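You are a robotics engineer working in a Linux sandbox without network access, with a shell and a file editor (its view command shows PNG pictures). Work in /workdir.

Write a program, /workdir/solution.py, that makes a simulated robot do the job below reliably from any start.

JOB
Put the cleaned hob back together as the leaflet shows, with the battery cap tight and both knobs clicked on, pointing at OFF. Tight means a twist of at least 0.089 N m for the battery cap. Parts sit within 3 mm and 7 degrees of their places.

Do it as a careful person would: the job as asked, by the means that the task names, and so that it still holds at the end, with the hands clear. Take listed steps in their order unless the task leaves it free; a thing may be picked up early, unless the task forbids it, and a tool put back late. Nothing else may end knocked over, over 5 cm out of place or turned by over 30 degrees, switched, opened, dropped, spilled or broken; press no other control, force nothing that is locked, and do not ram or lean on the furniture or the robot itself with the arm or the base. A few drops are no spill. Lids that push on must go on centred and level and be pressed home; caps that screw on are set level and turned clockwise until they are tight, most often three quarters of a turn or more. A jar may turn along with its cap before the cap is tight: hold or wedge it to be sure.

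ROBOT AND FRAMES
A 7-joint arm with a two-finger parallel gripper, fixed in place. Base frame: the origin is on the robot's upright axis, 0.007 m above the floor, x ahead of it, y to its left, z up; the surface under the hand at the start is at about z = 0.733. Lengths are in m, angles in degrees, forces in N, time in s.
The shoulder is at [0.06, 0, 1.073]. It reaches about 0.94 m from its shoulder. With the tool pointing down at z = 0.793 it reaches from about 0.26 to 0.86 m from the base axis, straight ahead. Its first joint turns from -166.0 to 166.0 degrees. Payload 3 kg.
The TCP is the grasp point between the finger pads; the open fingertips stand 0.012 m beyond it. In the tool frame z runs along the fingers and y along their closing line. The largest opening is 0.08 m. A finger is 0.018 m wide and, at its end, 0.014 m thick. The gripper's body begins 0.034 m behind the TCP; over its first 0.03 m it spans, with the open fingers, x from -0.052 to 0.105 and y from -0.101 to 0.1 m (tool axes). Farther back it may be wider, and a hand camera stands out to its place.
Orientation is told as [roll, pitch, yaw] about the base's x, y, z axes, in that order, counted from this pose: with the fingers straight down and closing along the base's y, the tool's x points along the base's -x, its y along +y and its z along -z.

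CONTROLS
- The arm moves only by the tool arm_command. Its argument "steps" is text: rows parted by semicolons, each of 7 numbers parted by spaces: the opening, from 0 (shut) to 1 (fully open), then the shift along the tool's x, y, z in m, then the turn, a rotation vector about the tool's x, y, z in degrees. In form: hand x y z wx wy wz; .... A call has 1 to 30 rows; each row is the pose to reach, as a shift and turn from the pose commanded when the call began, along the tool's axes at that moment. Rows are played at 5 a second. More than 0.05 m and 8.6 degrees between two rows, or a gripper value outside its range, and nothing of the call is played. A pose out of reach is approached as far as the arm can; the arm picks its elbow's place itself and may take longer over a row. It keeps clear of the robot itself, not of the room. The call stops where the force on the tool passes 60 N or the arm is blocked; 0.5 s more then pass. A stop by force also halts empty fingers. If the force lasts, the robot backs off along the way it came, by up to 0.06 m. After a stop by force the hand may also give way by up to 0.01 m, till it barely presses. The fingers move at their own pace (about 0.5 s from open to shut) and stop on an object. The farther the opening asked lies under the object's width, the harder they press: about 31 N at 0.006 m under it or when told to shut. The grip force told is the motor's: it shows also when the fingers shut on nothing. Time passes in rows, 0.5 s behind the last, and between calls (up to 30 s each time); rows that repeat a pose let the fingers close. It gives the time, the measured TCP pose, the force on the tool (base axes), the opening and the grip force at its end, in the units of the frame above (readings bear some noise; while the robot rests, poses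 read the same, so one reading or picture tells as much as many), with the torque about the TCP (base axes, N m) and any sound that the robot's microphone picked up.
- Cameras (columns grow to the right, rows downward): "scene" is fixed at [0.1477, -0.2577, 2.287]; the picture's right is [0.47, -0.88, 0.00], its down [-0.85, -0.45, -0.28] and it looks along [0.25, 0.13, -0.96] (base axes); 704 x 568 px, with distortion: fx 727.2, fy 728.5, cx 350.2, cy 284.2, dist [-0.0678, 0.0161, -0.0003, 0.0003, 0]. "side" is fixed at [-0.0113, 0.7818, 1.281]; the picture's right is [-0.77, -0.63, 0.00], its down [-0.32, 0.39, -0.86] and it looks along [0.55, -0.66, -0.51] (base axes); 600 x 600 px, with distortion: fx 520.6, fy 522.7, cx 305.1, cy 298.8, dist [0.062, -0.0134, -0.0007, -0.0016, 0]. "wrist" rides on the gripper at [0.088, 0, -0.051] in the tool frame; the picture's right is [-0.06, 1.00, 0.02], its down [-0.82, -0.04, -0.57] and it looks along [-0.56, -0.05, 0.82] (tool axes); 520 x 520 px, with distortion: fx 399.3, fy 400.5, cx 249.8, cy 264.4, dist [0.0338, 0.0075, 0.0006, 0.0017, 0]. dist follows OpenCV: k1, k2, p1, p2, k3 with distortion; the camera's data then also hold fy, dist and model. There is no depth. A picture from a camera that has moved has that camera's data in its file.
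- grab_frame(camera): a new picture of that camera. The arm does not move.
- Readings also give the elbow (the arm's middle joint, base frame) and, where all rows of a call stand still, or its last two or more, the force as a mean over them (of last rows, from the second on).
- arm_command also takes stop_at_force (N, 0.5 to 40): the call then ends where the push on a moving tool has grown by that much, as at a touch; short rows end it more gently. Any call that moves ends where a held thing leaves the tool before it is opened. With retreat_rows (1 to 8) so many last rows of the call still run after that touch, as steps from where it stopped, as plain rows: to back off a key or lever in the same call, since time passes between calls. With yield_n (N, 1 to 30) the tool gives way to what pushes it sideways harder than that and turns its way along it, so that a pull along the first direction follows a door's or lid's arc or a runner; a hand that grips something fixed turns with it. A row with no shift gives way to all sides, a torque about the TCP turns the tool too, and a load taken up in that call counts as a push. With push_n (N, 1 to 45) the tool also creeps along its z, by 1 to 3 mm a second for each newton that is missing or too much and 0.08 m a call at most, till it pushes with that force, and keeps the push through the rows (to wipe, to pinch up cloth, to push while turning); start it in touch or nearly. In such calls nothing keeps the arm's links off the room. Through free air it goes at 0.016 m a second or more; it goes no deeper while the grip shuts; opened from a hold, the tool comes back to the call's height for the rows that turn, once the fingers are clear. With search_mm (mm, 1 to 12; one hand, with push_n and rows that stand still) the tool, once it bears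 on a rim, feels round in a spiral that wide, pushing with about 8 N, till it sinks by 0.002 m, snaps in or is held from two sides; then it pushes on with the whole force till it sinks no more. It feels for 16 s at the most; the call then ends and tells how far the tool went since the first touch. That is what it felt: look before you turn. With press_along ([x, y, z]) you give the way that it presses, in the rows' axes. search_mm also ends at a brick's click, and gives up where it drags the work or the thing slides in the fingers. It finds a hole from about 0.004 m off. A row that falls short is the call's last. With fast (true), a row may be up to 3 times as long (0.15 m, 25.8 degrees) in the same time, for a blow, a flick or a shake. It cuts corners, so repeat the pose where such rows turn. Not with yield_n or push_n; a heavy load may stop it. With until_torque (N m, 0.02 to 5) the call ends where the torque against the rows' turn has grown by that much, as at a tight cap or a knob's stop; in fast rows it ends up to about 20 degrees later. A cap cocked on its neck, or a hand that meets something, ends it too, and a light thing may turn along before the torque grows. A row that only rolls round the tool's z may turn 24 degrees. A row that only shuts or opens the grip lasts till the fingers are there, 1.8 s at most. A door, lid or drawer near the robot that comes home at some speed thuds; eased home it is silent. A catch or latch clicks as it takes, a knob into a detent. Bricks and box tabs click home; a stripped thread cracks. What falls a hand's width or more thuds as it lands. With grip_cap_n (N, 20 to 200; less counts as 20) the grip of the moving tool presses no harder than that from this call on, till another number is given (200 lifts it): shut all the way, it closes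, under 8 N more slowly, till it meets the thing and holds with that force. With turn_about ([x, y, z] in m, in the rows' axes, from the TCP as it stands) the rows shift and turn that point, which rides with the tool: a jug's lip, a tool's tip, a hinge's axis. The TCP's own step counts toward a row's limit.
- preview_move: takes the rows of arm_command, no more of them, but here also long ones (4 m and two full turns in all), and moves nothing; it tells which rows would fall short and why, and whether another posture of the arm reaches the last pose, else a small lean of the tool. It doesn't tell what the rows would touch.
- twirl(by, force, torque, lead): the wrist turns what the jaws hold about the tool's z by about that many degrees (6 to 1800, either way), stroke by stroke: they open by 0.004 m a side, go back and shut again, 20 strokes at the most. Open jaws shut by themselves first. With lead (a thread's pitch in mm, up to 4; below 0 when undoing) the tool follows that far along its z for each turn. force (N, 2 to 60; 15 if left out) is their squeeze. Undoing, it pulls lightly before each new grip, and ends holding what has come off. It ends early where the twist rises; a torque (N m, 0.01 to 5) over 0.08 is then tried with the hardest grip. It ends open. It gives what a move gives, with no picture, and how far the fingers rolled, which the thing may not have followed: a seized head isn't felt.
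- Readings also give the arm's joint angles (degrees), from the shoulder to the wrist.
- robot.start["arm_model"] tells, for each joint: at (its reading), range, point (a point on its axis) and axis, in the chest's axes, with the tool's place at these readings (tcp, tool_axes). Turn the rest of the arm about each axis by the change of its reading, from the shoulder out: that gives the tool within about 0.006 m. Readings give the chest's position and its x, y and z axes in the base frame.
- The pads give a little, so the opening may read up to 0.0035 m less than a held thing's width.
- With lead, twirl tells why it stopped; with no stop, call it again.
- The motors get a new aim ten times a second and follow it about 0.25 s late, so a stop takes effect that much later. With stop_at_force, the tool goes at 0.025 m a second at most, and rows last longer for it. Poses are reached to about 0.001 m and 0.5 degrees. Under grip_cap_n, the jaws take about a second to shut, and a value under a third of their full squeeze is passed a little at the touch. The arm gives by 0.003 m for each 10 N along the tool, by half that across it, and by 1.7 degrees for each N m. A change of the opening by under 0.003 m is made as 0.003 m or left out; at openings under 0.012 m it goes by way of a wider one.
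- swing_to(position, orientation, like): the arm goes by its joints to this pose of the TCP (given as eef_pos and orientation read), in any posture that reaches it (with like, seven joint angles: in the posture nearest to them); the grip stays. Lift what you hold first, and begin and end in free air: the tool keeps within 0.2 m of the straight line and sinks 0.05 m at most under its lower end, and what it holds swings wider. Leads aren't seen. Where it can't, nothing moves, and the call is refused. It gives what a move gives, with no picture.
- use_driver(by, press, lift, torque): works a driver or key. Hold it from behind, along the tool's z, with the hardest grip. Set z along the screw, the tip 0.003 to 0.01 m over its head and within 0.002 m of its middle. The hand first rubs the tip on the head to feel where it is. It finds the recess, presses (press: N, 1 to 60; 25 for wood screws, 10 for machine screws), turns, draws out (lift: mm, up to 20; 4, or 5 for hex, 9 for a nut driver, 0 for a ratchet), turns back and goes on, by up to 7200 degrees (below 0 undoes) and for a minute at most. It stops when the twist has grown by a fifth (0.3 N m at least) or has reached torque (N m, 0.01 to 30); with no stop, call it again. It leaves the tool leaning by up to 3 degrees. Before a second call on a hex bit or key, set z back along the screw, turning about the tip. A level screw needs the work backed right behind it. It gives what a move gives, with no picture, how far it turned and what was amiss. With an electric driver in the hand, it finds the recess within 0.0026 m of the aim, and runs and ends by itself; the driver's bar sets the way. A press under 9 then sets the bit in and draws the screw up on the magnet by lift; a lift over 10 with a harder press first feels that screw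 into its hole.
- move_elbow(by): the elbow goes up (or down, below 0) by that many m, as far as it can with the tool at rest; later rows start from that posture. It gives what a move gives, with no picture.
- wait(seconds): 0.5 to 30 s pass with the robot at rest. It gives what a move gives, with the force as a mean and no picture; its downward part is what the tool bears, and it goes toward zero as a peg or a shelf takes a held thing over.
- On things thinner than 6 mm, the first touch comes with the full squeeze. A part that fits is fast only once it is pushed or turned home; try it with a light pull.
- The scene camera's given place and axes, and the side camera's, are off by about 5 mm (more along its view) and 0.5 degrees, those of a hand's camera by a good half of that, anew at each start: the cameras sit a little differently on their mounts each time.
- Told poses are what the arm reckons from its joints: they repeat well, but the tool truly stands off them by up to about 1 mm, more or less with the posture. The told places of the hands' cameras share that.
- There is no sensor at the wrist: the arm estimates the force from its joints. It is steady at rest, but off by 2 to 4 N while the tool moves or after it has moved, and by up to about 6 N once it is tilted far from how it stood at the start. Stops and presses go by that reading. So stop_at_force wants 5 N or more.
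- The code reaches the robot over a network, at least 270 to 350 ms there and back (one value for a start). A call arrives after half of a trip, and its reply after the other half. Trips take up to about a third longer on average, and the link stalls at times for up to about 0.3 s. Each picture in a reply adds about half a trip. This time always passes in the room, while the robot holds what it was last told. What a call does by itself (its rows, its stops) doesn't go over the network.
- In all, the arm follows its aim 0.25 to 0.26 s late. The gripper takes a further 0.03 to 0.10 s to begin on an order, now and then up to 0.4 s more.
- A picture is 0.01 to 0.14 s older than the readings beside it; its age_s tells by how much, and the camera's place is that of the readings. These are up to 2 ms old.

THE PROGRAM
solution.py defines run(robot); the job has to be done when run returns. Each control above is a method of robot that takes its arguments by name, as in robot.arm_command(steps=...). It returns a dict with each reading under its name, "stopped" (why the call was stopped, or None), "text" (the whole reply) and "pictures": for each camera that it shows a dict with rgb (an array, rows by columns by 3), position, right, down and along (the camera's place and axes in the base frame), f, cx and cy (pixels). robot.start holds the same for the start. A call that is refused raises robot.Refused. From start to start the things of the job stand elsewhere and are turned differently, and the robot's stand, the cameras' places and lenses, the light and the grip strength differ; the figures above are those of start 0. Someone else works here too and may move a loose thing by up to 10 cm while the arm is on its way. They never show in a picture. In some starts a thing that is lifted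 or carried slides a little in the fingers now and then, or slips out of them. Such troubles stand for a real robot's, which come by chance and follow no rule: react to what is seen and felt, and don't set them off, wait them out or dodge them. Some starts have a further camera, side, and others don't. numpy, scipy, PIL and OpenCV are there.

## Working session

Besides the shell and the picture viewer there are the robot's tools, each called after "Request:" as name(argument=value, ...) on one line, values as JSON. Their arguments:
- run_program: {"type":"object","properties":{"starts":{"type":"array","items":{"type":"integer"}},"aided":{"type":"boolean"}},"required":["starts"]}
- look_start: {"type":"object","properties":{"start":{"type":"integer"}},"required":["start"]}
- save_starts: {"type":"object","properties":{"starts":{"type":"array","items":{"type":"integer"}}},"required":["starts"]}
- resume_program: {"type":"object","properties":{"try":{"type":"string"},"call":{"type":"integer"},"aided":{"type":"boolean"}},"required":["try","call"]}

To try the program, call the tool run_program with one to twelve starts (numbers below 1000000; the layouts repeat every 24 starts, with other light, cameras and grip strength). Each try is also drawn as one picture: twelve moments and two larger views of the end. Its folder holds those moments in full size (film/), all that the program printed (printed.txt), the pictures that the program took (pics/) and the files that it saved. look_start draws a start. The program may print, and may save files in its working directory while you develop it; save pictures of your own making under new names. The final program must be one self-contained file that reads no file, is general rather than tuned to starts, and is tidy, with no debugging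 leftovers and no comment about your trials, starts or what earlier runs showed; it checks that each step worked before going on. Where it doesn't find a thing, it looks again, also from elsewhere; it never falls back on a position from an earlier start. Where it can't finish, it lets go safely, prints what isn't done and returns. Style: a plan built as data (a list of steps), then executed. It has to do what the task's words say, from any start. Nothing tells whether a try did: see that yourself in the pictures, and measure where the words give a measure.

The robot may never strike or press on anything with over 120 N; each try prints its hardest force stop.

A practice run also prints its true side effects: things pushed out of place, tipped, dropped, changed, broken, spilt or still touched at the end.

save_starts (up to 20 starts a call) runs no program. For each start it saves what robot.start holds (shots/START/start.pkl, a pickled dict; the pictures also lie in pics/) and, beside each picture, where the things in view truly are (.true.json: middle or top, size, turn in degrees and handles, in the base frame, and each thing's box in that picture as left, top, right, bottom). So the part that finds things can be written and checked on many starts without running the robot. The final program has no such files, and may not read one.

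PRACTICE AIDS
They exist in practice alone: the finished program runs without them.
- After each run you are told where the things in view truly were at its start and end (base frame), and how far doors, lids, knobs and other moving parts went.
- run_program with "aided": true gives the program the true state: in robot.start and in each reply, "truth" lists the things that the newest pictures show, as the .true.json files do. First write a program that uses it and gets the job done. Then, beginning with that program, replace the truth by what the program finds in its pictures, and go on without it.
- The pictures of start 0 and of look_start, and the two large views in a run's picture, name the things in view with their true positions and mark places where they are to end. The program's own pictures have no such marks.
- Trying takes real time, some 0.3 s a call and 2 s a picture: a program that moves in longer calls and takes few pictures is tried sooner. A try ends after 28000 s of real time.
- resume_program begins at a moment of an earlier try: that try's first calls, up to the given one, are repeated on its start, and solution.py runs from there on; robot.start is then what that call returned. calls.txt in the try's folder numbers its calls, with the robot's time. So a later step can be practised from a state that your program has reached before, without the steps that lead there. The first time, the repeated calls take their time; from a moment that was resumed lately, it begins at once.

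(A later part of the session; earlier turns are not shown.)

```bash
cd /workdir && cat src/hobmodel.py src/parts.py src/fit.py
```

```text
# ---------------------------------------------------------------- the hob, in mm at full size

USUAL_PLATE_HEIGHT = 0.81
BODY = Block((-220, -145, -70), (220, 145, 0))
LEFT_BURNER, RIGHT_BURNER = (-105, 40), (105, 40)
LEFT_SPINDLE, RIGHT_SPINDLE = (-105, -108), (105, -108)
BATTERY_TUBE = (0, -108)
SPARE_PLACES = [(-168, -100, 0), (168, -100, 0)]
LEG = 84.5
SOCKETS = [(x + i * LEG, y + j * LEG) for x, y in (LEFT_BURNER, RIGHT_BURNER) for i in (-1, 1) for j in (-1, 1)]
HOB_MARKS = ([Tube(9.3, 0, 4.8, 5.8, at) for at in SOCKETS] + [Tube(10.8, 0, 12, 0, BATTERY_TUBE)]
             + [Tube(2.85, 0, 14, 0, at) for at in (LEFT_SPINDLE, RIGHT_SPINDLE)]
             + [Tube(8.5, 5, 18, 0, at) for at in (LEFT_BURNER, RIGHT_BURNER)])
HOB_SOLIDS = [BODY, *HOB_MARKS, Tube(38.5, 0, 5, 0, LEFT_BURNER), Tube(30.5, 0, 5, 0, RIGHT_BURNER),
              Tube(3, 0, 27, 0, (-105, 6)), Tube(3, 0, 27, 0, (105, 14))]
# ---------------------------------------------------------------- the parts, in mm at full size

# Ranges of log red/green and log blue/green against the hob's white, and of log brightness against the ground.
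PAINTS = {"black": ((-0.15, -0.17, -9), (0.15, 0.13, -0.3)), "grey": ((-0.08, -0.1, -0.4), (0.08, 0.1, 9)),
          "white": ((-0.16, -0.08, -0.15), (0.08, 0.2, 9)), "blue": ((-9, 0.08, -9), (0.06, 9, 0.2)),
          "brass": ((0.04, -9, -1.2), (0.45, -0.33, 9)), "green": ((-9, -0.6, -9), (0.04, -0.13, 0.3)),
          "red": ((0.55, -0.7, -9), (9, 9, 9))}
ALL_ROUND, SQUARELY = range(0, 360, 5), range(0, 360, 90)
TOPPLING = (0, 25, 50, 72)


@dataclasses.dataclass(eq=False)
class Hold:
    """A way to pinch a part."""
    width: float
    tips: float             # the fingertips' height over the part's underside
    spare: float = 5        # room beside each open finger
    at: tuple = (0, 0)      # the pinch's offset from the part's axis, across and along the closing line
    yaws: tuple = ALL_ROUND
    roll: float = 0
    pitch: float = 10       # the least lean of the hand; a pad that lies along a round wall may cling to it
    skew: tuple = (0, 0)    # yaw and roll by which the fingers come in askew; the part turns to them as they shut
    cost: float = 0

    def fits(self, scale):
        return self.width * scale < FULL_GAP - 0.0045

    def gap(self, scale, spare=None):
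        return min(self.width * scale + (spare or self.spare) / 500, FULL_GAP)

    def tool(self, scale, yaw, pitch):
        """The tool's pose in the part's frame."""
        sin, cos = np.sin(np.radians(pitch)), np.cos(np.radians(pitch))
        over_tips = np.array([max(0.012 * sin - 0.009 * cos, 0), 0, 0.012 * cos + 0.009 * abs(sin)])
        place = np.array([*self.at, self.tips]) * scale + turn("x", self.roll) @ over_tips
        return Pose(turn("z", yaw) @ place, facing(yaw, pitch, self.roll))

    def onset(self, scale, yaw, pitch):
        """The tool's pose in the part's frame before the fingers shut."""
        return dataclasses.replace(self, roll=self.roll + self.skew[1]).tool(scale, yaw + self.skew[0], pitch)


@dataclasses.dataclass(eq=False)
class Kind:
    """One kind of part. Its origin is the middle of its underside."""
    name: str
    radius: float
    layers: list            # groups of solids that stand out from each other in a picture; the body is first
    rims: list              # round edges seen from above: (radius, height)
    paints: list            # (colour, points on the surface); the main one is first
    holds: list
    entry: float            # how high over its seat it can first meet something
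    makeshifts: tuple = ()  # holds that serve only to fetch it from an awkward place
    mark: tuple = None      # what shows its turn: (points, 1 if light or -1 if dark)
    period: int = 0         # the turn after which it looks the same; 0 if it is round
    droop: float = 0        # how far it sags in the pinch, in degrees
    sink: float = 0         # how far it slides into its seat by itself, where the fingers can't follow
    nests: bool = False     # whether its seat is in the part beneath
    snug: bool = False      # whether its seat may have to be felt for
    waist: float = 0        # the height at which it is pinched when it has fallen over
    leans: tuple = ()       # the tilts at which it may then be let go, best first; from 90 on it stays lying

    @property
    def solids(self):
        return [solid for layer in self.layers for solid in layer]

    @property
    def height(self):
        return max(solid.z[1] for solid in self.solids)

    @property
    def hull(self):
        return np.vstack([circle(self.radius, z) for z in (0, self.height)])

    @property
    def plain_layers(self):
        return self.layers[:1] if self.mark else self.layers

    def edges(self):
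        return np.vstack([points for solid in self.layers[0] for points, _ in solid.edges(UP)])

    @property
    def middle(self):
        return self.height / 2 * UP

    def flipped(self, pose, scale):
        """The pose upside down, with much the same outline."""
        return pose @ Pose(sum(self.solids[0].z) * scale * UP, turn("y", 180))

    def attitudes(self):
        """Axes in which it may come to rest after a fall, so close together that its outline differs little."""
        step = 360 / np.hypot(self.radius, self.height / 2) ** 0.9
        for tilt in np.arange(0, 135 if self.height > self.radius else 3.1 * step, step):
            for toward in np.linspace(0, 360, 1 + int(360 * np.sin(np.radians(tilt)) / step), endpoint=False):
                for yaw in np.arange(0, min(self.period, 180), 1.3 * step) if self.angular else [0]:
                    yield turn("zyz", [yaw - toward, tilt, toward])

    @property
    def angular(self):
        return any(isinstance(solid, Block) for solid in self.layers[0])


def bowl(name, hole):
    wall = [Tube(72, 12, 13.3, 70), Tube(70.5, 8, 12, 66), Tube(67.5, 1, 8, 63), Tube(64, 0, 1.3, hole)]
    return Kind(name, 72, [wall], rims=[(72, 13), (hole, 5)],
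                paints=[("blue", circle(hole + 6, 1.3)), ("blue", circle(68, 12))],
                holds=[Hold(3.6, 6, at=(0, -68.3 * side), roll=14 * side, pitch=0) for side in (-1, 1)], entry=65, droop=17)


def head(name, radius):
    collar, notch = radius - 14.5, Block((-4.3, -radius, 14), (4.3, 8.2 - radius, 14.1))
    body = [Tube(radius + 0.7, 0, 13), Tube(collar, 13, 19, collar - 2.5)]
    beside_notch = [yaw for yaw in ALL_ROUND if abs(wrap(yaw, 180)) >= 30]
    return Kind(name, radius, [body, [Tube(9.15, 14, 14.1)], [Tube(9.15, -0.1, 0)], [notch]],
                rims=[(radius, 13), (9.15, 13)],
                paints=[("grey", circles(radius - 5, 0, 14)), ("grey", circle(collar - 1, 19))],
                holds=[Hold(2 * radius, 2.5, yaws=beside_notch), Hold(2 * collar, 14.7, 4, cost=60)], entry=23,
                mark=(box((-2, 0, 2), (2 - radius, 5 - radius), (14,)), -1), period=360, waist=6.5, leans=TOPPLING)


def ring(name, radius):
    wall, top = (Tube(radius, z, 11.6, radius - 4.5) for z in (0, 11.5))
    return Kind(name, radius, [[wall], [top]], rims=[(radius, 13), (radius - 4.5, 13)],
                paints=[("brass", circle(radius - 2.2, 11.6))],
                holds=[Hold(2 * radius, 2), Hold(2 * radius, 6, 3, cost=30)], entry=8, nests=True,
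                waist=6, leans=TOPPLING)


def cap(name, radius):
    return Kind(name, radius, [[Tube(radius, 7, 14.6), Tube(radius - 8.5, 0, 7)]], rims=[(radius, 13)],
                paints=[("black", circles(radius - 2.5, 7, 14.6)), ("black", circle(9, 14.6))],
                holds=[Hold(2 * radius, 2.5), Hold(2 * radius, 8, 3, cost=30)], entry=5, sink=5,
                waist=11, leans=TOPPLING)


def support():
    solids = [Tube(3.75, 0, 21, at=at) for at in itertools.product((-LEG, LEG), repeat=2)]
    side = [((-87.75, 81.25, 20.5), (87.75, 87.75, 29.5)), ((-3.25, 28.5, 47.7), (3.25, 87.5, 56.8)),
            ((-3.25, 78.5, 29), (3.25, 87.5, 48))]
    solids += [Block(*level((0, 0, 0), yaw)(corners)) for yaw in SQUARELY for corners in side]
    return Kind("pan support", 124, [solids], rims=[], paints=[], entry=8, period=90,
                holds=[Hold(6.5, 41, 8, at=(x, 0), yaws=SQUARELY, pitch=0) for x in (-40, 40)])


FIN_HOLDS = [Hold(33, 10, yaws=(0, 180), pitch=0), Hold(10.6, 16, yaws=(90, 270), pitch=0, cost=30)]


def knob():
    body = [Tube(17.9, 0, 8.4), Block((-5.3, -16.5, 7), (5.3, 16.5, 25.7))]
    stripe = box((0,), (6, 9, 12), (25.8,))
    askew = [dataclasses.replace(FIN_HOLDS[1], spare=12, skew=(yaw, roll), cost=40 + abs(roll) + abs(yaw) / 3)
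             for yaw in range(-32, 33, 16) for roll in range(-21, 22, 7)]
    return Kind("knob", 18, [body, [Block((-1.8, 3, 25.7), (1.8, 15, 25.8))]], rims=[(18, 5)],
                paints=[("black", circles(14, 0, 8.4)), ("white", stripe)],
                holds=[*FIN_HOLDS, Hold(36, 1.5, cost=20)], makeshifts=askew,
                entry=13, mark=(stripe, 1), period=360, snug=True, waist=7, leans=(0, 20, 30, 40, 126))


def battery():
    return Kind("battery", 7, [[Tube(6.9, 0, 48.7)]], rims=[(7, 48)], entry=26, sink=18,
                paints=[("green", circle(7, 9)), ("white", circle(3, 48.7))],
                holds=[Hold(14, 26, 8), Hold(14, 37, 5, cost=30)], waist=33, leans=(0, 90))


def battery_cap():
    return Kind("battery cap", 15, [[Tube(15, 0, 23.2)], [Tube(12, -0.1, 0)]], rims=[(15, 23)], entry=13,
                paints=[("red", np.vstack([circle(11, 23.2), circle(15.1, 12)]))],
                holds=[Hold(30, 3), Hold(30, 9, cost=15)], waist=14, leans=(0, 20, 90))


WIDE_BOWL, NARROW_BOWL = bowl("wide-holed drip bowl", 40.7), bowl("narrow-holed drip bowl", 32.7)
LARGE_HEAD, SMALL_HEAD = head("large burner head", 38.3), head("small burner head", 30.3)
LARGE_RING, SMALL_RING = ring("large flame ring", 29.5), ring("small flame ring", 21.5)
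LARGE_CAP, SMALL_CAP = cap("large burner cap", 29.6), cap("small burner cap", 21.7)
BATTERY, BATTERY_CAP, KNOB, SUPPORT = battery(), battery_cap(), knob(), support()
# ---------------------------------------------------------------- fitting shapes to pictures

def traced(view, layers, pose, scale):
    """The visible outline points of a shape's layers, with their pixels and picture normals."""
    eye = pose.inverse()(view.pose.p) / scale
    found = []
    for layer in layers:
        points, out = outline(layer, eye)
        others = [solid for other in layers if other is not layer for solid in other]
        clear = ~hidden(others, eye, points + 0.1 * out, far=0.996)
        found.append((points[clear], out[clear]))
    points, out = map(np.vstack, zip(*found))
    pixels = view.project(pose(points * scale))
    normals = unit(view.project(pose((points + 0.1 * out) * scale)) - pixels)
    shown = view.shows(pixels)
    for solids, place in view.screens:
        local = place.inverse()
        shown &= ~hidden(solids, local(view.pose.p) / scale, (local @ pose)(points * scale) / scale, far=0.987)
    return points[shown], pixels[shown], normals[shown]


def grain(image):
    """Edge directions as complex numbers at twice their angle, about 1 long at a clear edge."""
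    logs = np.log(image + 12)
    slope = cv2.Sobel(logs, -1, 1, 0, scale=1 / 8) + 1j * cv2.Sobel(logs, -1, 0, 1, scale=1 / 8)
    doubled = (slope ** 2).sum(2)
    return doubled / (np.abs(doubled) + 0.07 ** 2)


def best_shift(view, pixels, normals, reach):
    """The shift in pixels that lays an outline best on the picture's edges."""
    field = np.pad(grain(view.smooth), reach)
    total = np.zeros((2 * reach + 1,) * 2)
    for (u, v), (nx, ny) in zip(np.rint(pixels).astype(int), normals):
        total += (field[v:v + 2 * reach + 1, u:u + 2 * reach + 1] * complex(nx, -ny) ** 2).real
    return np.array(np.unravel_index(cv2.GaussianBlur(total, (0, 0), 1).argmax(), total.shape))[::-1] - reach


WIDE, NARROW = (6, 4, 3, 2, 2), (2, 2, 2)

Fit = collections.namedtuple("Fit", "pose scale mount support points latest")


def fit(views, layers, pose, scale, spread, search=0, mount=None, reaches=WIDE):
    """Fits a shape's outline to the views.

    spread tells how far these may be off: position (3, mm), turn (3, degrees), and then, if
    given, size (percent) and the camera's mount (3 mm, 3 degrees). Those at 0 are held.
    reaches tells for each round how many pixels from the outline an edge is looked for.
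    The result's support is the share of the outline that lies on an edge; latest is that of the last view.
    """
    spread = np.pad(np.array(spread, float), (0, 13 - len(spread)))
    free = spread > 0

    def state(x):
        change = np.zeros(13)
        change[free] = x * spread[free]
        return (Pose(pose.p + change[:3] / 1000, rotvec(np.radians(change[3:6])) @ pose.R),
                scale * (1 + change[6] / 100),
                mount and mount @ Pose(change[7:10] / 1000, rotvec(np.radians(change[10:]))))

    def misses(x, matches):
        where, size, fix = state(x)
        return np.concatenate([((view.project(where(points * size), fix and view.told @ fix) - edges)
                                * normals).sum(1) for view, points, edges, normals, _ in matches])

    x = np.zeros(free.sum())
    for round_, reach in enumerate(reaches):
        where, size, fix = state(x)
        matches = []
        for view in views:
            if fix:
                view.pose = view.told @ fix
            points, pixels, normals = traced(view, layers, where, size)
            if len(points) < 12:
                continue
            if search and round_ == 0:
                pixels = pixels + best_shift(view, pixels, normals, search)
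            offsets, contrast = view.find_edges(pixels, normals, reach)
            matches.append((view, points, pixels + offsets[:, None] * normals, normals, contrast))
        if not matches:
            return Fit(pose, scale, mount, 0.0, 0, 0.0)
        contrast = np.concatenate([match[-1] for match in matches])
        weights = np.clip((contrast - 5) / 30, 0, 1)

        def residuals(x):
            off = misses(x, matches) / (reach / 4)
            return np.r_[0.5 * weights * np.sign(off) * np.sqrt(np.log1p(off ** 2)), x]

        x = least_squares(residuals, x, max_nfev=12).x
    met = (np.abs(misses(x, matches)) < 1.0) & (contrast > 12)
    return Fit(*state(x), met.mean(), len(met), met[-len(matches[-1][1]):].mean())


def best_fit(views, layers, pose, scale, spread, search=0):
    """The best of the fits from the pose itself and of those that first search so many pixels around."""
    return max((fit(views, layers, pose, scale, spread, pixels, reaches=reaches)
                for pixels in {0, search} for reaches in (WIDE, NARROW)),
               key=lambda result: result.support)


# ---------------------------------------------------------------- finding the hob

class Grid:
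    """Square cells over a level patch; rows run along y and columns along x."""

    def __init__(self, low, high, cell):
        self.low, self.cell = np.array(low[:2], float), cell
        self.xy = np.stack(np.meshgrid(*(np.arange(low[k], high[k], cell) for k in (0, 1))), -1)
        self.shape = self.xy.shape[:2]

    def index(self, points):
        column, row = np.moveaxis(np.rint((points[..., :2] - self.low) / self.cell).astype(int), -1, 0)
        return row.clip(0, self.shape[0] - 1), column.clip(0, self.shape[1] - 1)

    def picture(self, view, z):
        """The view laid out on the height z: the window that it covers, its colours, the cells it shows."""
        corners = view.on_level(np.array([[0, 0], [0, 1], [1, 0], [1, 1]]) * view.free.shape[::-1], z)
        rows, columns = (np.arange(k.min(), k.max() + 1) for k in self.index(corners))
        nodes = np.stack(np.meshgrid(*(np.arange(k[0] - 4.5, k[-1] + 12, 8) for k in (columns, rows))), -1)
        pixels = view.project(np.dstack([self.low + nodes * self.cell, np.full(nodes.shape[:2], z)]))
        pixels = cv2.resize(pixels.astype(np.float32), None, fx=8, fy=8)[8:8 + len(rows), 8:8 + len(columns)]
        return (np.s_[rows[0]:rows[-1] + 1, columns[0]:columns[-1] + 1], view.colours(pixels),
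                cv2.remap(view.free, pixels, None, cv2.INTER_NEAREST) > 0)


def peaks(score, least, spacing, most):
    rows, columns = np.nonzero((score == ndimage.maximum_filter(score, spacing)) & (score > least))
    best = np.argsort(-score[rows, columns])[:most]
    return rows[best], columns[best]


def dark_spots(view, z):
    """Where the view shows dark round spots of a socket's size, taken to lie at the height z."""
    middle = view.on_level(view.middle, z)
    grid = Grid(middle - 0.36, middle + 0.36, 0.001)
    window, image, shown = grid.picture(view, z)
    light = cv2.GaussianBlur(np.log(image.mean(2) + 10), (0, 0), 1.0)

    def toward(angle, radius):
        return np.roll(light, (round(radius * np.sin(angle)), round(radius * np.cos(angle))), (0, 1))

    score = np.min([toward(a, 14) - toward(a, 7) for a in np.radians(np.arange(0, 360, 30))], axis=0)
    return grid.xy[window][peaks(score * shown, 0.2, 21, 14)] @ [1, 1j]


def find_hob(views):
    """The hob's rough pose and scale, from the pattern of its sockets and battery tube."""
    pattern = np.array([*SOCKETS, BATTERY_TUBE]) @ [1, 1j]
    spots = [dark_spots(view, USUAL_PLATE_HEIGHT) for view in views]
    pooled = np.concatenate(spots)
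    best = None
    for a, b in (pair for seen in spots for pair in itertools.combinations(seen, 2)):
        for m, n in itertools.permutations(pattern, 2):
            factor = (a - b) / (m - n)
            if abs(m - n) < 120 or not 0.00085 < abs(factor) < 0.00112:
                continue
            origin = a - factor * m
            off = np.abs(origin + factor * pattern[:, None] - pooled)
            met = off.min(1) < 0.012
            score = met.sum() + 0.1 * np.exp(-(off / 0.008) ** 2).sum()
            if met[-1] and met.sum() >= 7 and (best is None or score > best[0]):
                yaw = np.degrees(np.angle(factor))
                best = score, level([origin.real, origin.imag, USUAL_PLATE_HEIGHT], yaw), abs(factor)
    return best and best[1:]
```

```bash
cd /workdir && cat src/find.py src/room.py src/scene.py
```

```text
# ---------------------------------------------------------------- finding the parts

def usual_colour(views, pose, scale, points, solids=()):
    """The median colour of a shape's points, where they are in sight."""
    seen = []
    for view in views:
        pixels = view.project(pose(points * scale))
        shown = view.shows(pixels) & ~hidden(solids, pose.inverse()(view.pose.p) / scale, points, far=0.998)
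        seen.extend(view.colours(pixels)[shown])
    return np.median(seen, axis=0) + 6 if len(seen) > 2 else None


def showing(views, point):
    """The views that show a point, nearest first."""
    return sorted((view for view in views if view.shows(view.project(point))),
                  key=lambda view: np.linalg.norm(view.pose.p - point))


def turned_to_mark(views, kind, pose, scale):
    """The pose turned about the part's axis till its mark, if it has one, lies where the views show it."""
    if not kind.mark:
        return pose
    points, sign = kind.mark
    turns = turn("z", np.arange(0, 360, 3))
    places = pose(np.einsum("aij,nj->ani", turns, points) * scale)
    score = np.zeros(len(turns))
    for view in views:
        if pose.inverse()(view.pose.p)[2] > kind.height * scale:
            pixels = view.project(places)
            blue = np.log(view.colours(pixels)[..., 2] + 10)
            score += sign * ((blue - np.median(blue)) * view.shows(pixels)).mean(1)
    return pose @ Pose(R=turns[score.argmax()])


def paint_errors(views, kind, pose, scale, white, ground):
    """Tells for each of a part's colours how far from it the views are."""
    for paint, points in kind.paints:
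        colour = usual_colour(views, pose, scale, points, kind.solids)
        if colour is None or ground is None:
            yield 1.0
            continue
        # Where it is overexposed, a colour loses the light's cast.
        red, green, blue = np.log(colour / [white, white if colour.max() < 250 else np.ones(3)]).T
        tones = np.c_[red - green, blue - green, np.full(2, np.log(colour[1] / ground[1]))]
        yield np.abs(tones - np.clip(tones, *PAINTS[paint])).sum(1).min()


class Finder:
    """Finds parts that stand upright on a level patch, in a set of views."""

    def __init__(self, views, low, high, floor, scale, white):
        self.views, self.floor, self.scale, self.white = views, floor, scale, white
        self.grid = Grid(low, high, 1.5 * scale)
        self.fields = {}

    def field(self, height):
        """The edges that the views agree on at a height in mm over the floor."""
        if height not in self.fields:
            total, count = np.zeros(self.grid.shape, np.complex64), np.full(self.grid.shape, 0.5, np.float32)
            for view in self.views:
                window, image, shown = self.grid.picture(view, self.floor + height * self.scale)
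                total[window] += grain(image) * shown
                count[window] += shown
            self.fields[height] = total / count
        return self.fields[height]

    def match(self, height, points, normals, blur):
        """How well the edges follow an outline, for each place of its middle."""
        half = int(np.abs(points[:, :2]).max() / 1.5) + 6
        kernel = np.zeros((2 * half + 1,) * 2, np.complex64)
        columns, rows = np.rint(points[:, :2] / 1.5).astype(int).T + half
        np.add.at(kernel, (rows, columns), (normals[:, :2] @ [1, 1j]) ** 2 / len(points))
        return sum(cv2.filter2D(part(self.field(height)), -1, cv2.GaussianBlur(part(kernel), (0, 0), blur))
                   for part in (np.real, np.imag))

    def candidates(self, kind):
        best, yaws = np.zeros((2, *self.grid.shape), np.float32)
        for radius, z in kind.rims:
            best += self.match(z, circle(radius, 0, 200), circle(1, 0, 200), 0.5)
        if not kind.rims:
            points, normals = outline(kind.solids, 1e4 * UP + 1)
            frame = points[:, 2] < kind.middle[2] + 2
            for yaw in range(0, kind.period, 3):
                score = self.match(23, points[frame] @ turn("z", -yaw), normals[frame] @ turn("z", -yaw), 1.5)
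                yaws[score > best], best = yaw, np.maximum(score, best)
        return [level([*self.grid.xy[cell], self.floor], yaws[cell])
                for cell in zip(*peaks(best, 0.04, 15, 20 if kind.paints else 5))]

    def find(self, kind):
        """The fits of all parts of this kind, best first; colours that are off count against their support."""
        found = []
        for pose in self.candidates(kind):
            views = showing(self.views, pose.p)[:4]
            pose = turned_to_mark(views, kind, pose, self.scale)
            ground = usual_colour(views, pose, self.scale, circle(kind.radius + 12, 0), kind.solids)
            doubt = 2 * sum(paint_errors(views, kind, pose, self.scale, self.white, ground)) + 0.15 * (len(views) < 2)
            if doubt < 0.35:
                result = best_fit(views, kind.layers, pose, self.scale, [2, 2, 0, 0, 0, 5 * bool(kind.period)], 6)
                if result.support - doubt > 0.55:
                    found.append(result._replace(support=result.support - doubt))
        found.sort(key=lambda result: -result.support)
        return [a for k, a in enumerate(found) if all(apart(a.pose.p, b.pose.p) > 0.02 for b in found[:k])]


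def askew_candidates(views, kind, centre, heights, scale):
    """Poses in any attitude, near a point, whose outline follows the views' edges; best first."""
    half = (kind.radius + 90) * scale
    grid = Grid(centre - half, centre + half * 0.999, half / 72)
    cells = np.dstack([grid.xy, np.zeros(grid.shape)])
    spectra = fft.fft2(np.array([[grain(view.colours(pixels)) * view.shows(pixels) for view in views
                                  for pixels in [view.project(cells + z * UP)]] for z in heights], np.complex64))
    spectra *= np.exp(-(4 * np.hypot(*np.meshgrid(*map(fft.fftfreq, grid.shape)))) ** 2)
    found = []
    for axes in kind.attitudes():
        pose = Pose(centre, axes) @ Pose(-kind.middle * scale)
        kernels = np.zeros(spectra.shape[1:], np.complex64)
        for view, kernel in zip(views, kernels):
            _, pixels, normals = traced(view, kind.plain_layers, pose, scale)
            points, beside = (view.on_level(pixels + k * normals[:, ::-1] * [1, -1], centre[2]) for k in (0, 1))
            np.add.at(kernel, grid.index(points), -(unit(beside - points) @ [1, 1j, 0]) ** 2 / max(len(points), 1))
        score = fft.fftshift(fft.ifft2(np.einsum("zvij,vij->zij", spectra, fft.fft2(kernels).conj())).real, (1, 2))
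        for row, column in zip(*peaks(score.max(0), 0, 11, 4)):
            middle = [*grid.xy[row, column], heights[score[:, row, column].argmax()]]
            found.append((score[:, row, column].max(), pose.shifted(middle - centre)))
    return [pose for _, pose in sorted(found, key=lambda pair: -pair[0])]


def find_askew(views, kind, centre, heights, scale, white, taken, rests):
    """The best fit of a part that rests anyhow near a point, but not at one of the taken places."""
    def coloured(pose):
        return next(paint_errors(views, kind, pose, scale, white, 0.8 * white), 0) < 0.04

    likely = (pose for pose in askew_candidates(views, kind, centre, heights, scale)
              if all(np.linalg.norm(pose.p - place) > 0.02 for place in taken) and coloured(pose))
    results = []
    for pose in itertools.islice(likely, 9):
        pose = best_fit(views, kind.plain_layers, pose, scale, [4, 4, 4, 10, 10, 10]).pose
        twins = [best_fit(views, kind.layers, turned_to_mark(views, kind, twin, scale), scale, [3, 3, 3, 6, 6, 6])
                 for twin in (pose, kind.flipped(pose, scale)) if coloured(twin)]
        twins = [twin for twin in twins if rests(twin.pose)]
        results += sorted(twins, key=lambda twin: twin.points * (twin.support - 0.5 - twin.pose.tilt / 4000))[-1:]
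    return max(results, key=lambda result: result.support, default=None)
# ---------------------------------------------------------------- keeping clear

TABLE_AREA = (-0.2, -0.95), (1.15, 1.0)
MARGIN_COSTS = {0: 1000, 2: 40, 4: 20, 8: 8, 14: 3}
HAND_SKIN = skin(HAND, 0.008)
FOREARM_SKIN = skin([box((-0.15, 0.04), (-0.11, 0.11), (-0.06, -0.06))], 0.012)


def raised_points(views, floor):
    """Points on whatever stands over the floor: where the views agree on a pattern at one height."""
    grid = Grid(*TABLE_AREA, 0.0025)
    best, sharp, heights = np.zeros((3, *grid.shape), np.float32)
    for z in floor + np.arange(0, 0.3, 0.004):
        total = np.zeros((*grid.shape, 3), np.float32)
        own, count = np.zeros((2, *grid.shape), np.float32)
        for view in views:
            window, image, shown = grid.picture(view, z)
            logs = np.log(image + 12)
            pattern = logs - cv2.blur(logs, (5, 5))
            shown = cv2.erode(shown.astype(np.uint8), np.ones((7, 7)))
            pattern *= (shown / np.sqrt(cv2.blur(squared(pattern), (7, 7)) + 0.06 ** 2))[..., None]
            total[window] += pattern
            own[window] += squared(pattern)
            count[window] += shown
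        agreement = (squared(total) - own) / (np.maximum(count * (count - 1), 6) + 1)
        wide = cv2.blur(agreement, (7, 7))
        better = wide > best
        best[better], sharp[better], heights[better] = wide[better], cv2.blur(agreement, (3, 3))[better], z
    keep = (best > 0.35) & (sharp > 0.55) & (heights > floor + 0.02)
    keep &= ndimage.uniform_filter(keep.astype(float), 25) > 0.09
    return np.c_[grid.xy[keep], heights[keep]]


def leaflet_points(points, floor):
    """The board that leans back from the robot, made whole, since its blank margins show no pattern."""
    points = points[squared(points[:, :2] - SHOULDER[:2]) < 0.96 ** 2]
    if len(points) < 300:
        return points
    a, b, c = np.random.default_rng(0).choice(points, (3, 4000))
    normals = unit(np.cross(b - a, c - a))
    leaning = (np.abs(np.abs(normals[:, 2]) - 0.5) < 0.2) & ((a * normals)[:, :2].sum(1) * normals[:, 2] < 0)
    on = points[max((np.abs((points - p) @ n) < 0.005 for p, n in zip(a[leaning], normals[leaning])),
                    key=np.count_nonzero, default=[])]
    if len(on) < 300:
        return points
    for _ in range(3):
        middle = on.mean(0)
        normal = np.linalg.svd(on - middle, full_matrices=False)[2][2]
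        along = unit(np.cross(UP, normal))
        on = on[np.argsort(on @ along)]
        stretch = np.cumsum(np.diff(on @ along, prepend=-9) > 0.012)
        on = on[stretch == np.bincount(stretch).argmax()]
    rise = np.cross(normal, along)
    left, right = (on[[0, -1]] - middle) @ along
    board = box(np.arange(left - 0.006, right + 0.006, 0.0014), np.arange(0, 0.3, 0.002) + floor - middle[2], (0,))
    return middle + board @ np.array([along, rise / rise[2], normal])


class Room:
    """The heights of all that stands on the table, for keeping the arm clear of it."""

    grid = Grid(*TABLE_AREA, 0.002)

    def __init__(self, heights):
        self.widened = {}
        for margin in MARGIN_COSTS:
            disc = cv2.getStructuringElement(cv2.MORPH_ELLIPSE, (margin + 1,) * 2)
            self.widened[margin] = cv2.dilate(heights, disc)

    @classmethod
    def stamp(cls, heights, solids, pose, scale, radius):
        """Raises the heights to the tops of the solids."""
        rows, columns = cls.grid.index(pose.p + np.array([[-1], [1]]) * (radius * scale + 0.004))
        window = np.s_[rows[0]:rows[1], columns[0]:columns[1]]
        xy = cls.grid.xy[window].reshape(-1, 2)
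        feet = level(pose.p, pose.yaw).inverse()(np.c_[xy, np.full(len(xy), pose.p[2])]) / scale
        for solid in solids:
            under = hidden([solid], 1e5 * UP, feet).reshape(heights[window].shape)
            heights[window] = np.maximum(heights[window], under * (pose.p[2] + solid.z[1] * scale))

    def overlap(self, points, margin):
        """How far the points would have to rise to pass all things at a margin in mm."""
        return (self.widened[margin][self.grid.index(points)] - points[:, 2]).max()

    @staticmethod
    def body(tool):
        return np.vstack([tool(HAND_SKIN), level(wrist(tool), azimuth(wrist(tool)))(FOREARM_SKIN)])

    def cost(self, tool, finger_skin):
        """How awkward a tool pose is: 1000 or more where it can't be taken."""
        off_middle = abs(twist(tool) - TWIST_MIDDLE)
        if slack(tool) < 0 or off_middle > TWIST_RANGE:
            return 1000
        tips, body = tool(finger_skin), self.body(tool)
        cost = off_middle / 100 + 60 * max(1 - slack(tool) / 0.015, 0) ** 2 + 150 * cramped(tool)
        for margin, weight in MARGIN_COSTS.items():
            cost += weight * sum([self.overlap(tips, margin) > 0, self.overlap(body, margin) > -margin / 1000])
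        return cost

    def route(self, start, goal, gap, load=None):
        """Poses that lead up, over and down to the goal. A load (points in the tool frame) is kept over bare ground."""
        carried = np.vstack(fingers(gap) + ([] if load is None else [load]))
        ends = np.array([[azimuth(t.p), apart(t.p, SHOULDER), t.p[2], *unfold(t)[3:]] for t in (start, goal)])
        detours = [np.minimum(ends, [np.inf, limit, *[np.inf] * 4]) for limit in (1.0, 0.72, 0.62, 0.5)]
        if load is not None:
            for radius, first, last in itertools.product(np.arange(0.3, 0.73, 0.06), (0, 0.3), (0.5, 0.8, 1)):
                detours.append(ends[0] + np.outer([first, last], ends[1] - ends[0]))
                detours[-1][:, 1] = radius
        routes = []
        for detour in detours:
            stops = [ends[0], *detour, ends[1]]
            way = [row for a, b in zip(stops, stops[1:]) for row in np.linspace(
                a, b, int(np.ceil((np.abs(b - a) / [2.5, 0.02, 1, 5, 5, 6]).max())) + 1)[1:]]
            poses = [start] + [fold(np.r_[around(*row[:3]), row[3:]]) for row in way]
            height = 0.015 + max(t.p[2] + self.overlap(np.vstack([t(carried), self.body(t)]), 14) for t in poses)
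            poses = [t.at_height(max(height, t.p[2])) for t in poses]
            short = min(slack(start), slack(goal), 0.01) - min(map(slack, poses))
            cost = height + 100 * max(short, 0) + 0.001 * len(poses) + 0.01 * sum(map(cramped, poses))
            if load is not None:
                cost += 0.005 * sum(np.ptp(self.widened[4][self.grid.index(t(load))]) > 0.008 for t in poses)
            routes.append((cost, poses + [goal]))
        return min(routes, key=lambda route: route[0])[1]
# ---------------------------------------------------------------- what the robot knows

FREE_HEIGHT = 1.11
HOB_LOOKS = ((0, 25, 0.28), (-80, 12, 0.25), (0, -12, 0.24), (85, 12, 0.25), (170, 20, 0.25))
WITH_MOUNT = [15, 15, 15, 0, 0, 3, 4, 4, 4, 6, 0.5, 0.5, 0.5]


@dataclasses.dataclass(eq=False)
class Part:
    kind: Kind
    pose: Pose
    seat: Pose = None       # its place in the hob's frame, once it is there
    misses: list = dataclasses.field(default_factory=list)      # tool poses of failed attempts to move it

    def doubt(self, tool):
        """A cost for trying again what has failed."""
        return 30 * sum(np.trace(tool.R.T @ miss.R) > 2.8 and apart(tool.p, miss.p) < 0.03 for miss in self.misses)


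class Scene:
    """Looks with the wrist camera, and keeps where the hob, the parts and all else are."""

    def __init__(self, arm, kinds):
        self.arm, self.wanted = arm, collections.Counter(kinds)
        self.mount, self.parts, self.last_seen = Pose(), [], {}
        self.hob, self.hob_lost = None, False
        self.camera = arm.pose.inverse() @ self.look().told

    def look(self):
        view = View(self.arm.call("grab_frame", camera="wrist")["pictures"]["wrist"], self.mount)
        return view.behind(*map(self.arm.pose, fingers(self.arm.opening)))

    def from_tool(self, view):
        """The view with its camera told in the tool frame."""
        view = copy.copy(view)
        view.pose = self.camera @ self.mount
        return view

    def station(self, point, axes, distance=0.0):
        """The tool pose that has the camera look at a point from a distance."""
        return Pose(point - axes @ self.camera([0, 0, distance]), axes)

    def near_stations(self, shift):
        return [self.station(around(a, 0.36, 1.22), facing(a, 24)) for a in np.linspace(-50, 85, 6) + shift]

    def far_stations(self, shift):
        return [self.station(around(a, 0.77, 1.22), facing(a + 180, 38))
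                for a in azimuth(self.hob.p) + np.linspace(-60, 60, 13) + shift]

    def rise(self):
        """Takes the hand up into free air, upright and at an easy distance."""
        arm, here = self.arm, self.arm.aim
        if here.p[2] < FREE_HEIGHT - 0.005:
            radius = apart(here.p, SHOULDER)
            free = Pose(around(azimuth(here.p), np.clip(radius, 0.33, 0.62), FREE_HEIGHT), facing(unfold(here)[5]))
            if not arm.move(*[here.at_height(max(here.p[2], 1.0))] * (radius > 0.62), free) and arm.aim.p[2] < 1.0:
                raise Setback("the hand doesn't get clear")

    def tour(self, stations):
        """Pictures from tool poses that lie high over everything."""
        self.arm.gap = FULL_GAP
        self.rise()
        views = []
        for station in stations:
            self.arm.swing(station)
            views.append(self.look())
        return views

    def locate_hob(self, shift=0):
        """Finds the hob and calibrates the camera on it; gives the views from afar."""
        views = self.tour(self.near_stations(shift))
        rough = find_hob(views) or (self.hob and (self.hob, self.scale))
        if not rough:
            raise Setback("the hob is not in sight")
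        close, middle = [], rough[0].p
        self.arm.swing(Pose(middle, facing(azimuth(middle))).at_height(FREE_HEIGHT))
        for turned, pitch, distance in HOB_LOOKS:
            self.arm.move(within_reach(self.station(middle, facing(azimuth(middle) + turned, pitch), distance)))
            close.append(self.look())
        found = fit(close, [self.bare_marks()], *rough, WITH_MOUNT, search=25, mount=self.mount)
        found = fit(close + views, [self.bare_marks()], found.pose, found.scale, WITH_MOUNT, mount=found.mount)
        if found.support < 0.7:
            raise Setback("the hob can't be made out")
        self.hob, self.scale, self.mount, self.hob_lost = found.pose, found.scale, found.mount, False
        self.plate, self.table = (self.hob.p[2] + z * self.scale for z in BODY.z[::-1])
        self.white = usual_colour(close, self.hob, self.scale, box(range(-200, 201, 50), (-130, -70, 0, 90), (0,)))
        return views

    def survey(self, shift):
        """Finds the hob, the parts and what else stands about."""
        views = self.locate_hob(shift) + self.tour(self.far_stations(shift))
        self.add_upright(views, *TABLE_AREA, self.table)
        self.map_the_rest(self.around_hob(views))

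    def around_hob(self, views):
        return [view.behind(self.hob(box(*BODY.corners.T) * self.scale)) for view in views]

    def map_the_rest(self, views):
        points = raised_points(views, self.table)
        for part in self.parts:
            points = points[squared(points[:, :2] - part.pose.p[:2]) > ((part.kind.radius + 15) * self.scale) ** 2]
        points = np.vstack([points, leaflet_points(points, self.table)])
        self.heights = np.full(Room.grid.shape, self.table, np.float32)
        np.maximum.at(self.heights, Room.grid.index(points), points[:, 2])
        self.heights = cv2.morphologyEx(self.heights, cv2.MORPH_CLOSE, np.ones((7, 7)))

    def others(self, without=None):
        return [(part.kind, self.hob @ part.seat if part.seat else part.pose)
                for part in self.parts if part is not without]

    def room(self, without=None):
        heights = self.heights.copy()
        Room.stamp(heights, HOB_SOLIDS, self.hob, self.scale, 265)
        for kind, pose in self.others(without):
            Room.stamp(heights, kind.solids, pose, self.scale, kind.radius)
        return Room(heights)

    def screened(self, views, without=None, hob_solids=HOB_SOLIDS):
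        """The views, told what stands in them."""
        screens = [(hob_solids, self.hob)] + [(kind.solids, pose) for kind, pose in self.others(without)]
        return [view.past(screens) for view in views]

    def missing(self):
        return self.wanted - collections.Counter(part.kind for part in self.parts)

    def loose(self, kind):
        return [part for part in self.parts if part.kind is kind and not part.seat]

    def add_upright(self, views, low, high, floor):
        """Takes note of the missing parts that the views show standing at this height."""
        views = self.around_hob(views) if floor < self.plate else views
        finder = Finder(views, low, high, floor, self.scale, self.white)
        found = [(result, kind) for kind in self.missing() for result in finder.find(kind)]
        for result, kind in sorted(found, key=lambda pair: -pair[0].support):
            if self.missing()[kind] and all(apart(part.pose.p, result.pose.p) > 0.015 for part in self.parts):
                self.parts.append(Part(kind, result.pose))

    def find_fallen(self, views, kind, near):
        """The pose of a part that lies anyhow near a point, if the views show one."""
        taken = [part.pose.p for part in self.parts if part.kind is kind or not part.seat]
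        heights = np.arange(self.table, self.plate + 0.06, 0.004)
        room = self.room()

        def rests(pose):
            points = pose(kind.edges * self.scale)
            over_plate = (np.abs(self.hob.inverse()(points)[:, :2]) < BODY.corners[1, :2] * self.scale - 0.004).all()
            floor = self.plate if over_plate else self.table
            return points[:, 2].min() > floor - 0.003 and room.overlap(points, 4) > -0.0035

        found = find_askew(views, kind, np.r_[near[:2], self.plate], heights, self.scale, self.white, taken, rests)
        return found.pose if found and found.support > 0.6 else None

    def look_around(self, point):
        """Pictures of a spot from four sides, as near as the arm gets."""
        room, point = self.room(), np.r_[point[:2], self.plate - 0.02]
        stations = [self.station(point, facing(azimuth(point) + turned, pitch), distance) for distance in (0.28, 0.38)
                    for pitch in (12, 25, 52) for turned in range(-90, 181, 30)]
        stations = [tool for tool in stations if room.cost(tool, np.vstack(fingers(FULL_GAP))) < 3]
        eyes = np.array([(tool @ self.camera).p for tool in stations]).reshape(-1, 3) - point
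        wanted = circle(0.11, 0.26, 4) @ turn("z", -azimuth(point))
        chosen = {stations[squared(eyes - eye).argmin()] for eye in wanted if stations}
        views = []
        for station in sorted(chosen, key=twist):
            if views:
                self.arm.move(*room.route(self.arm.aim, station, FULL_GAP))
            else:
                self.approach(station)
            views.append(self.look())
        return views

    def approach(self, goal):
        """Takes the empty hand through free air to a pose; tells whether it arrived."""
        self.arm.gap = FULL_GAP
        self.rise()
        self.arm.swing(Pose(around(azimuth(goal.p), np.clip(apart(goal.p, SHOULDER), 0.45, 0.62), FREE_HEIGHT), goal.R))
        return self.arm.move(*self.room().route(self.arm.aim, goal, FULL_GAP))

    def search_near(self, kind, point):
        """Looks for a missing part around a point; tells whether it was found."""
        views, count = self.look_around(point), self.missing()[kind]
        for centre in [point, *(point + circle(0.15, 0, 6 * (kind.radius < 40)))]:
            pose = views and self.find_fallen(views, kind, centre)
            if pose:
                self.parts.append(Part(kind, self.settled(pose)))
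                break
        for floor in (self.table, self.plate):
            self.add_upright(views, point - 0.2, point + 0.2, floor)
        return self.missing()[kind] < count

    def search_seat(self, kind, seat):
        """Looks whether a missing part has dropped into its seat."""
        views = self.screened(self.look_around(seat.p))
        pose = turned_to_mark(views, kind, seat, self.scale)
        found = best_fit(views, kind.layers, pose, self.scale, [2, 2, 2, 3, 3, 3], 6)
        if found.support > 0.65 and found.pose.p[2] > seat.p[2] - 0.0025:
            self.parts.append(Part(kind, found.pose))

    def search_all(self, kind, shift):
        """Looks for a missing part all over the table, first where it was last seen."""
        views = self.tour(self.near_stations(shift) + self.far_stations(shift)[::-1])
        self.add_upright(views, *TABLE_AREA, self.table)
        patches = self.hob(box(np.arange(-0.72, 0.73, 0.12), np.arange(-0.12, 0.49, 0.12), (0,)))
        for patch in sorted(patches, key=lambda patch: apart(patch, self.last_seen.get(kind, self.hob.p))):
            near = showing(views, patch)[:4]
            if not self.missing()[kind]:
                return
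            pose = len(near) > 1 and self.find_fallen(near, kind, patch)
            if pose and self.search_near(kind, pose(kind.middle * self.scale)):
                return

    def lose(self, part, near):
        self.parts.remove(part)
        self.last_seen[part.kind] = near
        self.search_near(part.kind, near)

    def settled(self, pose):
        """The pose made level, if it stands on the table or the plate."""
        for floor in (self.table, self.plate):
            if pose.tilt < 5 and abs(pose.p[2] - floor) < 0.0025:
                return level([*pose.p[:2], floor], pose.yaw)
        return pose

    def measure(self, part, views, spread, search=0):
        """Corrects a part's pose by the views; tells whether it is there."""
        spread = [*spread[:5], spread[5] * bool(part.kind.period or part.pose.tilt > 10)]
        best = best_fit(self.screened(views, part), part.kind.layers, part.pose, self.scale, spread, search)
        there = best.support > 0.45 and best.latest > 0.35
        if there:
            part.pose = best.pose
        return there

    def check_neighbours(self, part, view):
        """Looks anew for a loose part near this one that isn't where the view should show it."""
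        for other in self.parts:
            near = apart(other.pose.p, part.pose.p) < (200 + other.kind.radius) * self.scale
            if near and other is not part and not other.seat:
                found = best_fit(self.screened([view], other), other.kind.plain_layers, other.pose, self.scale, [2, 2])
                if found.points > 40 and found.support < 0.3:
                    self.lose(other, other.pose.p)
                    raise Setback(f"the {other.kind.name} has been moved")

    def bare_marks(self):
        return [mark for mark in HOB_MARKS
                if all(apart(mark.at * self.scale, part.seat.p) > 0.005 for part in self.parts if part.seat)]

    def track_hob(self, views):
        """Follows the hob, which stands loose."""
        views = self.screened(views, hob_solids=[])
        found = fit(views, [self.bare_marks()], self.hob.at_height(self.plate), self.scale, [1.5, 1.5, 0.7, 0, 0, 0.3])
        if found.points > 30 and found.support > 0.5 + 8 / found.points:
            self.hob = found.pose
        elif found.points > 120 and found.support < 0.35:
            self.hob_lost = True
            raise Setback("the hob has moved")
```

```bash
cd /workdir && cat src/dbg.py && cat lg.sh && ls runs | tail -14 && W=220 ./lg.sh 036_157 | grep -n -i "knob" | head -50
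```

```text
import time as _time, pickle as _pk
np.set_printoptions(precision=1, suppress=True, linewidth=200)
_L = {'f': None, 'n': 0, 'depth': 0}
def _log(*a):
    if _L['f'] is None: _L['f'] = open('log.txt', 'w')
    print(f"[{_L['n']}]", *a, file=_L['f'], flush=True)
def _rel(a, b):
    d = a.inverse() @ b
    return f"{d.p*1e3} {Rotation.from_matrix(d.R).as_rotvec(degrees=True)}"
_call = Arm.call
def _c(self, control, **k):
    _L['n'] += 1
    r = _call(self, control, **k)
    t = r['text']
    extra = [l for l in t.split('\n') if not re.match(r'(t|eef_pos|orientation|contact_force|moment|opening|grasp_force|joint angles|elbow|chest \w+|joints allow.*|mean.*|stops so far):|taken', l)]
    if control != 'grab_frame':
        _log('   .', control, {a: b for a, b in k.items() if a not in ('steps', 'position', 'orientation', 'like')} or '', r['t'], r['eef_pos'], r['orientation'], 'F', r['contact_force'], 'M', r['moment'][2], 'o', r['opening'], 'J', [round(x) for x in r['joint angles']])
    if extra: _log('  !', [e[48:230] if 'out of reach' in e else e[:70] for e in extra], 'REACH' * ('out of reach' in t))
    return r
Arm.call = _c
def _lf(f, when):
    def g(views, layers, pose, scale, spread, search=0, **k):
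        r = f(views, layers, pose, scale, spread, search, **k)
        if _L['depth'] in when: _log('  fit', _L['depth'], len(views), 'search', search, 'd', (r.pose.p - pose.p) * 1e3, Rotation.from_matrix(r.pose.R @ pose.R.T).as_rotvec(degrees=True), 'sup %.2f/%.2f n %d' % (r.support, r.latest, r.points))
        return r
    return g
fit, best_fit = _lf(fit, ['track_hob']), _lf(best_fit, ['measure', 'follow'])
def _wrap(cls, name, after=None, fits=False):
    f = getattr(cls, name)
    def g(self, *a, **k):
        old = _L['depth']; _L['depth'] = name if fits else 0; t = _time.process_time()
        try:
            r = f(self, *a, **k)
        except Setback as e:
            if not getattr(e, 'seen', 0): _log('SETBACK in', name, e); e.seen = 1
            raise
        finally:
            _L['depth'] = old
        if after: after(self, r, _time.process_time() - t, *a)
        return r
    setattr(cls, name, g)
_wrap(Scene, 'measure', fits=True); _wrap(Scene, 'track_hob', fits=True); _wrap(Grip, 'follow', fits=True)
_fo = Grip.follow
def _f2(self, view):
    h = self.held; r = _fo(self, view)
    _log('HELD', self.kind.name, (self.held.p - h.p) * 1e3, Rotation.from_matrix(self.held.R @ h.R.T).as_rotvec(degrees=True)); return r
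Grip.follow = _f2
def _sv(s, r, t, *a):
    _log('SURVEY', s.hob.p * 1e3, round(s.hob.yaw, 2), round(s.scale * 1e3, 4), s.mount.p * 1e3, 'missing', [k.name for k in s.missing()], 'cpu %.0f' % t)
    _pk.dump(dict(hob=(s.hob.p, s.hob.R), scale=s.scale, mount=(s.mount.p, s.mount.R), camera=(s.camera.p, s.camera.R), white=s.white, plate=s.plate, table=s.table, heights=s.heights.astype(np.float16) * 0 + (s.heights - s.table).astype(np.float16), parts=[(p.kind.name, p.pose.p, p.pose.R) for p in s.parts]), open('survey.pkl', 'wb'))
_wrap(Scene, 'survey', _sv)
for _n in ('search_near', 'search_all', 'search_seat'):
    _wrap(Scene, _n, lambda s, r, t, k, *a, _n=_n: _log('SEARCH', _n, k.name, [((p.pose.p * 1e3).round().tolist(), round(p.pose.tilt)) for p in s.loose(k)], 'cpu %.0f' % t))
_fa = find_askew
def find_askew(views, kind, centre, *a):
    r = _fa(views, kind, centre, *a)
    _log('  askew', len(views), centre * 1e3, r and (r.pose.p * 1e3, round(r.pose.tilt), round(r.support, 2))); return r
def _ch(f, w, t, part, *a):
    if not w.hold: return _log('WAY none', part.kind.name, part.pose.p * 1e3, round(part.pose.tilt))
    a, b = part.pose @ w.onset, f.scene.hob @ w.place @ w.grasp
    _log('WAY', part.kind.name, part.pose.p * 1e3, 'cost %.0f width %.0f lean %.0f>%.0f twist %.0f->%.0f slack %.0f cpu %.1f' % (w.cost, w.hold.width, 180 - a.tilt, 180 - b.tilt, twist(a), twist(b), slack(a) * 1e3, t), w.place.p / f.scene.scale, w.hold.skew if any(w.hold.skew) else '')
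_wrap(Fitter, 'choose', _ch); _wrap(Fitter, 'choose_righting', _ch)
_wrap(Fitter, 'inspect', lambda f, r, t, part, place: _log('INSPECT', part.kind.name, bool(r), _rel(f.scene.hob @ Pose(place.p), part.pose @ Pose(R=place.R.T))))
for _n in ('pinch', 'carry', 'seat', 'tighten', 'press'): _wrap(Fitter, _n)

_wrap(Fitter, 'stroke', lambda f, r, t, *a: _log('STROKE %.2f' % r, f.arm.sounds))
#!/bin/bash
# lg.sh runprefix [pattern]
for d in /workdir/runs/$1*; do echo "== $d"; grep -E "${2:-SURVEY|WAY|HELD|INSPECT|SETBACK|SEARCH|!}" $d/log.txt | cut -c1-${W:-140}; done
032_start130
033_start131
034_start131
035_start131
036_start137
036_start138
036_start139
036_start140
036_start141
036_start142
036_start143
036_start150
036_start155
036_start157grep: /workdir/runs/036_157*/log.txt: No such file or directory
```

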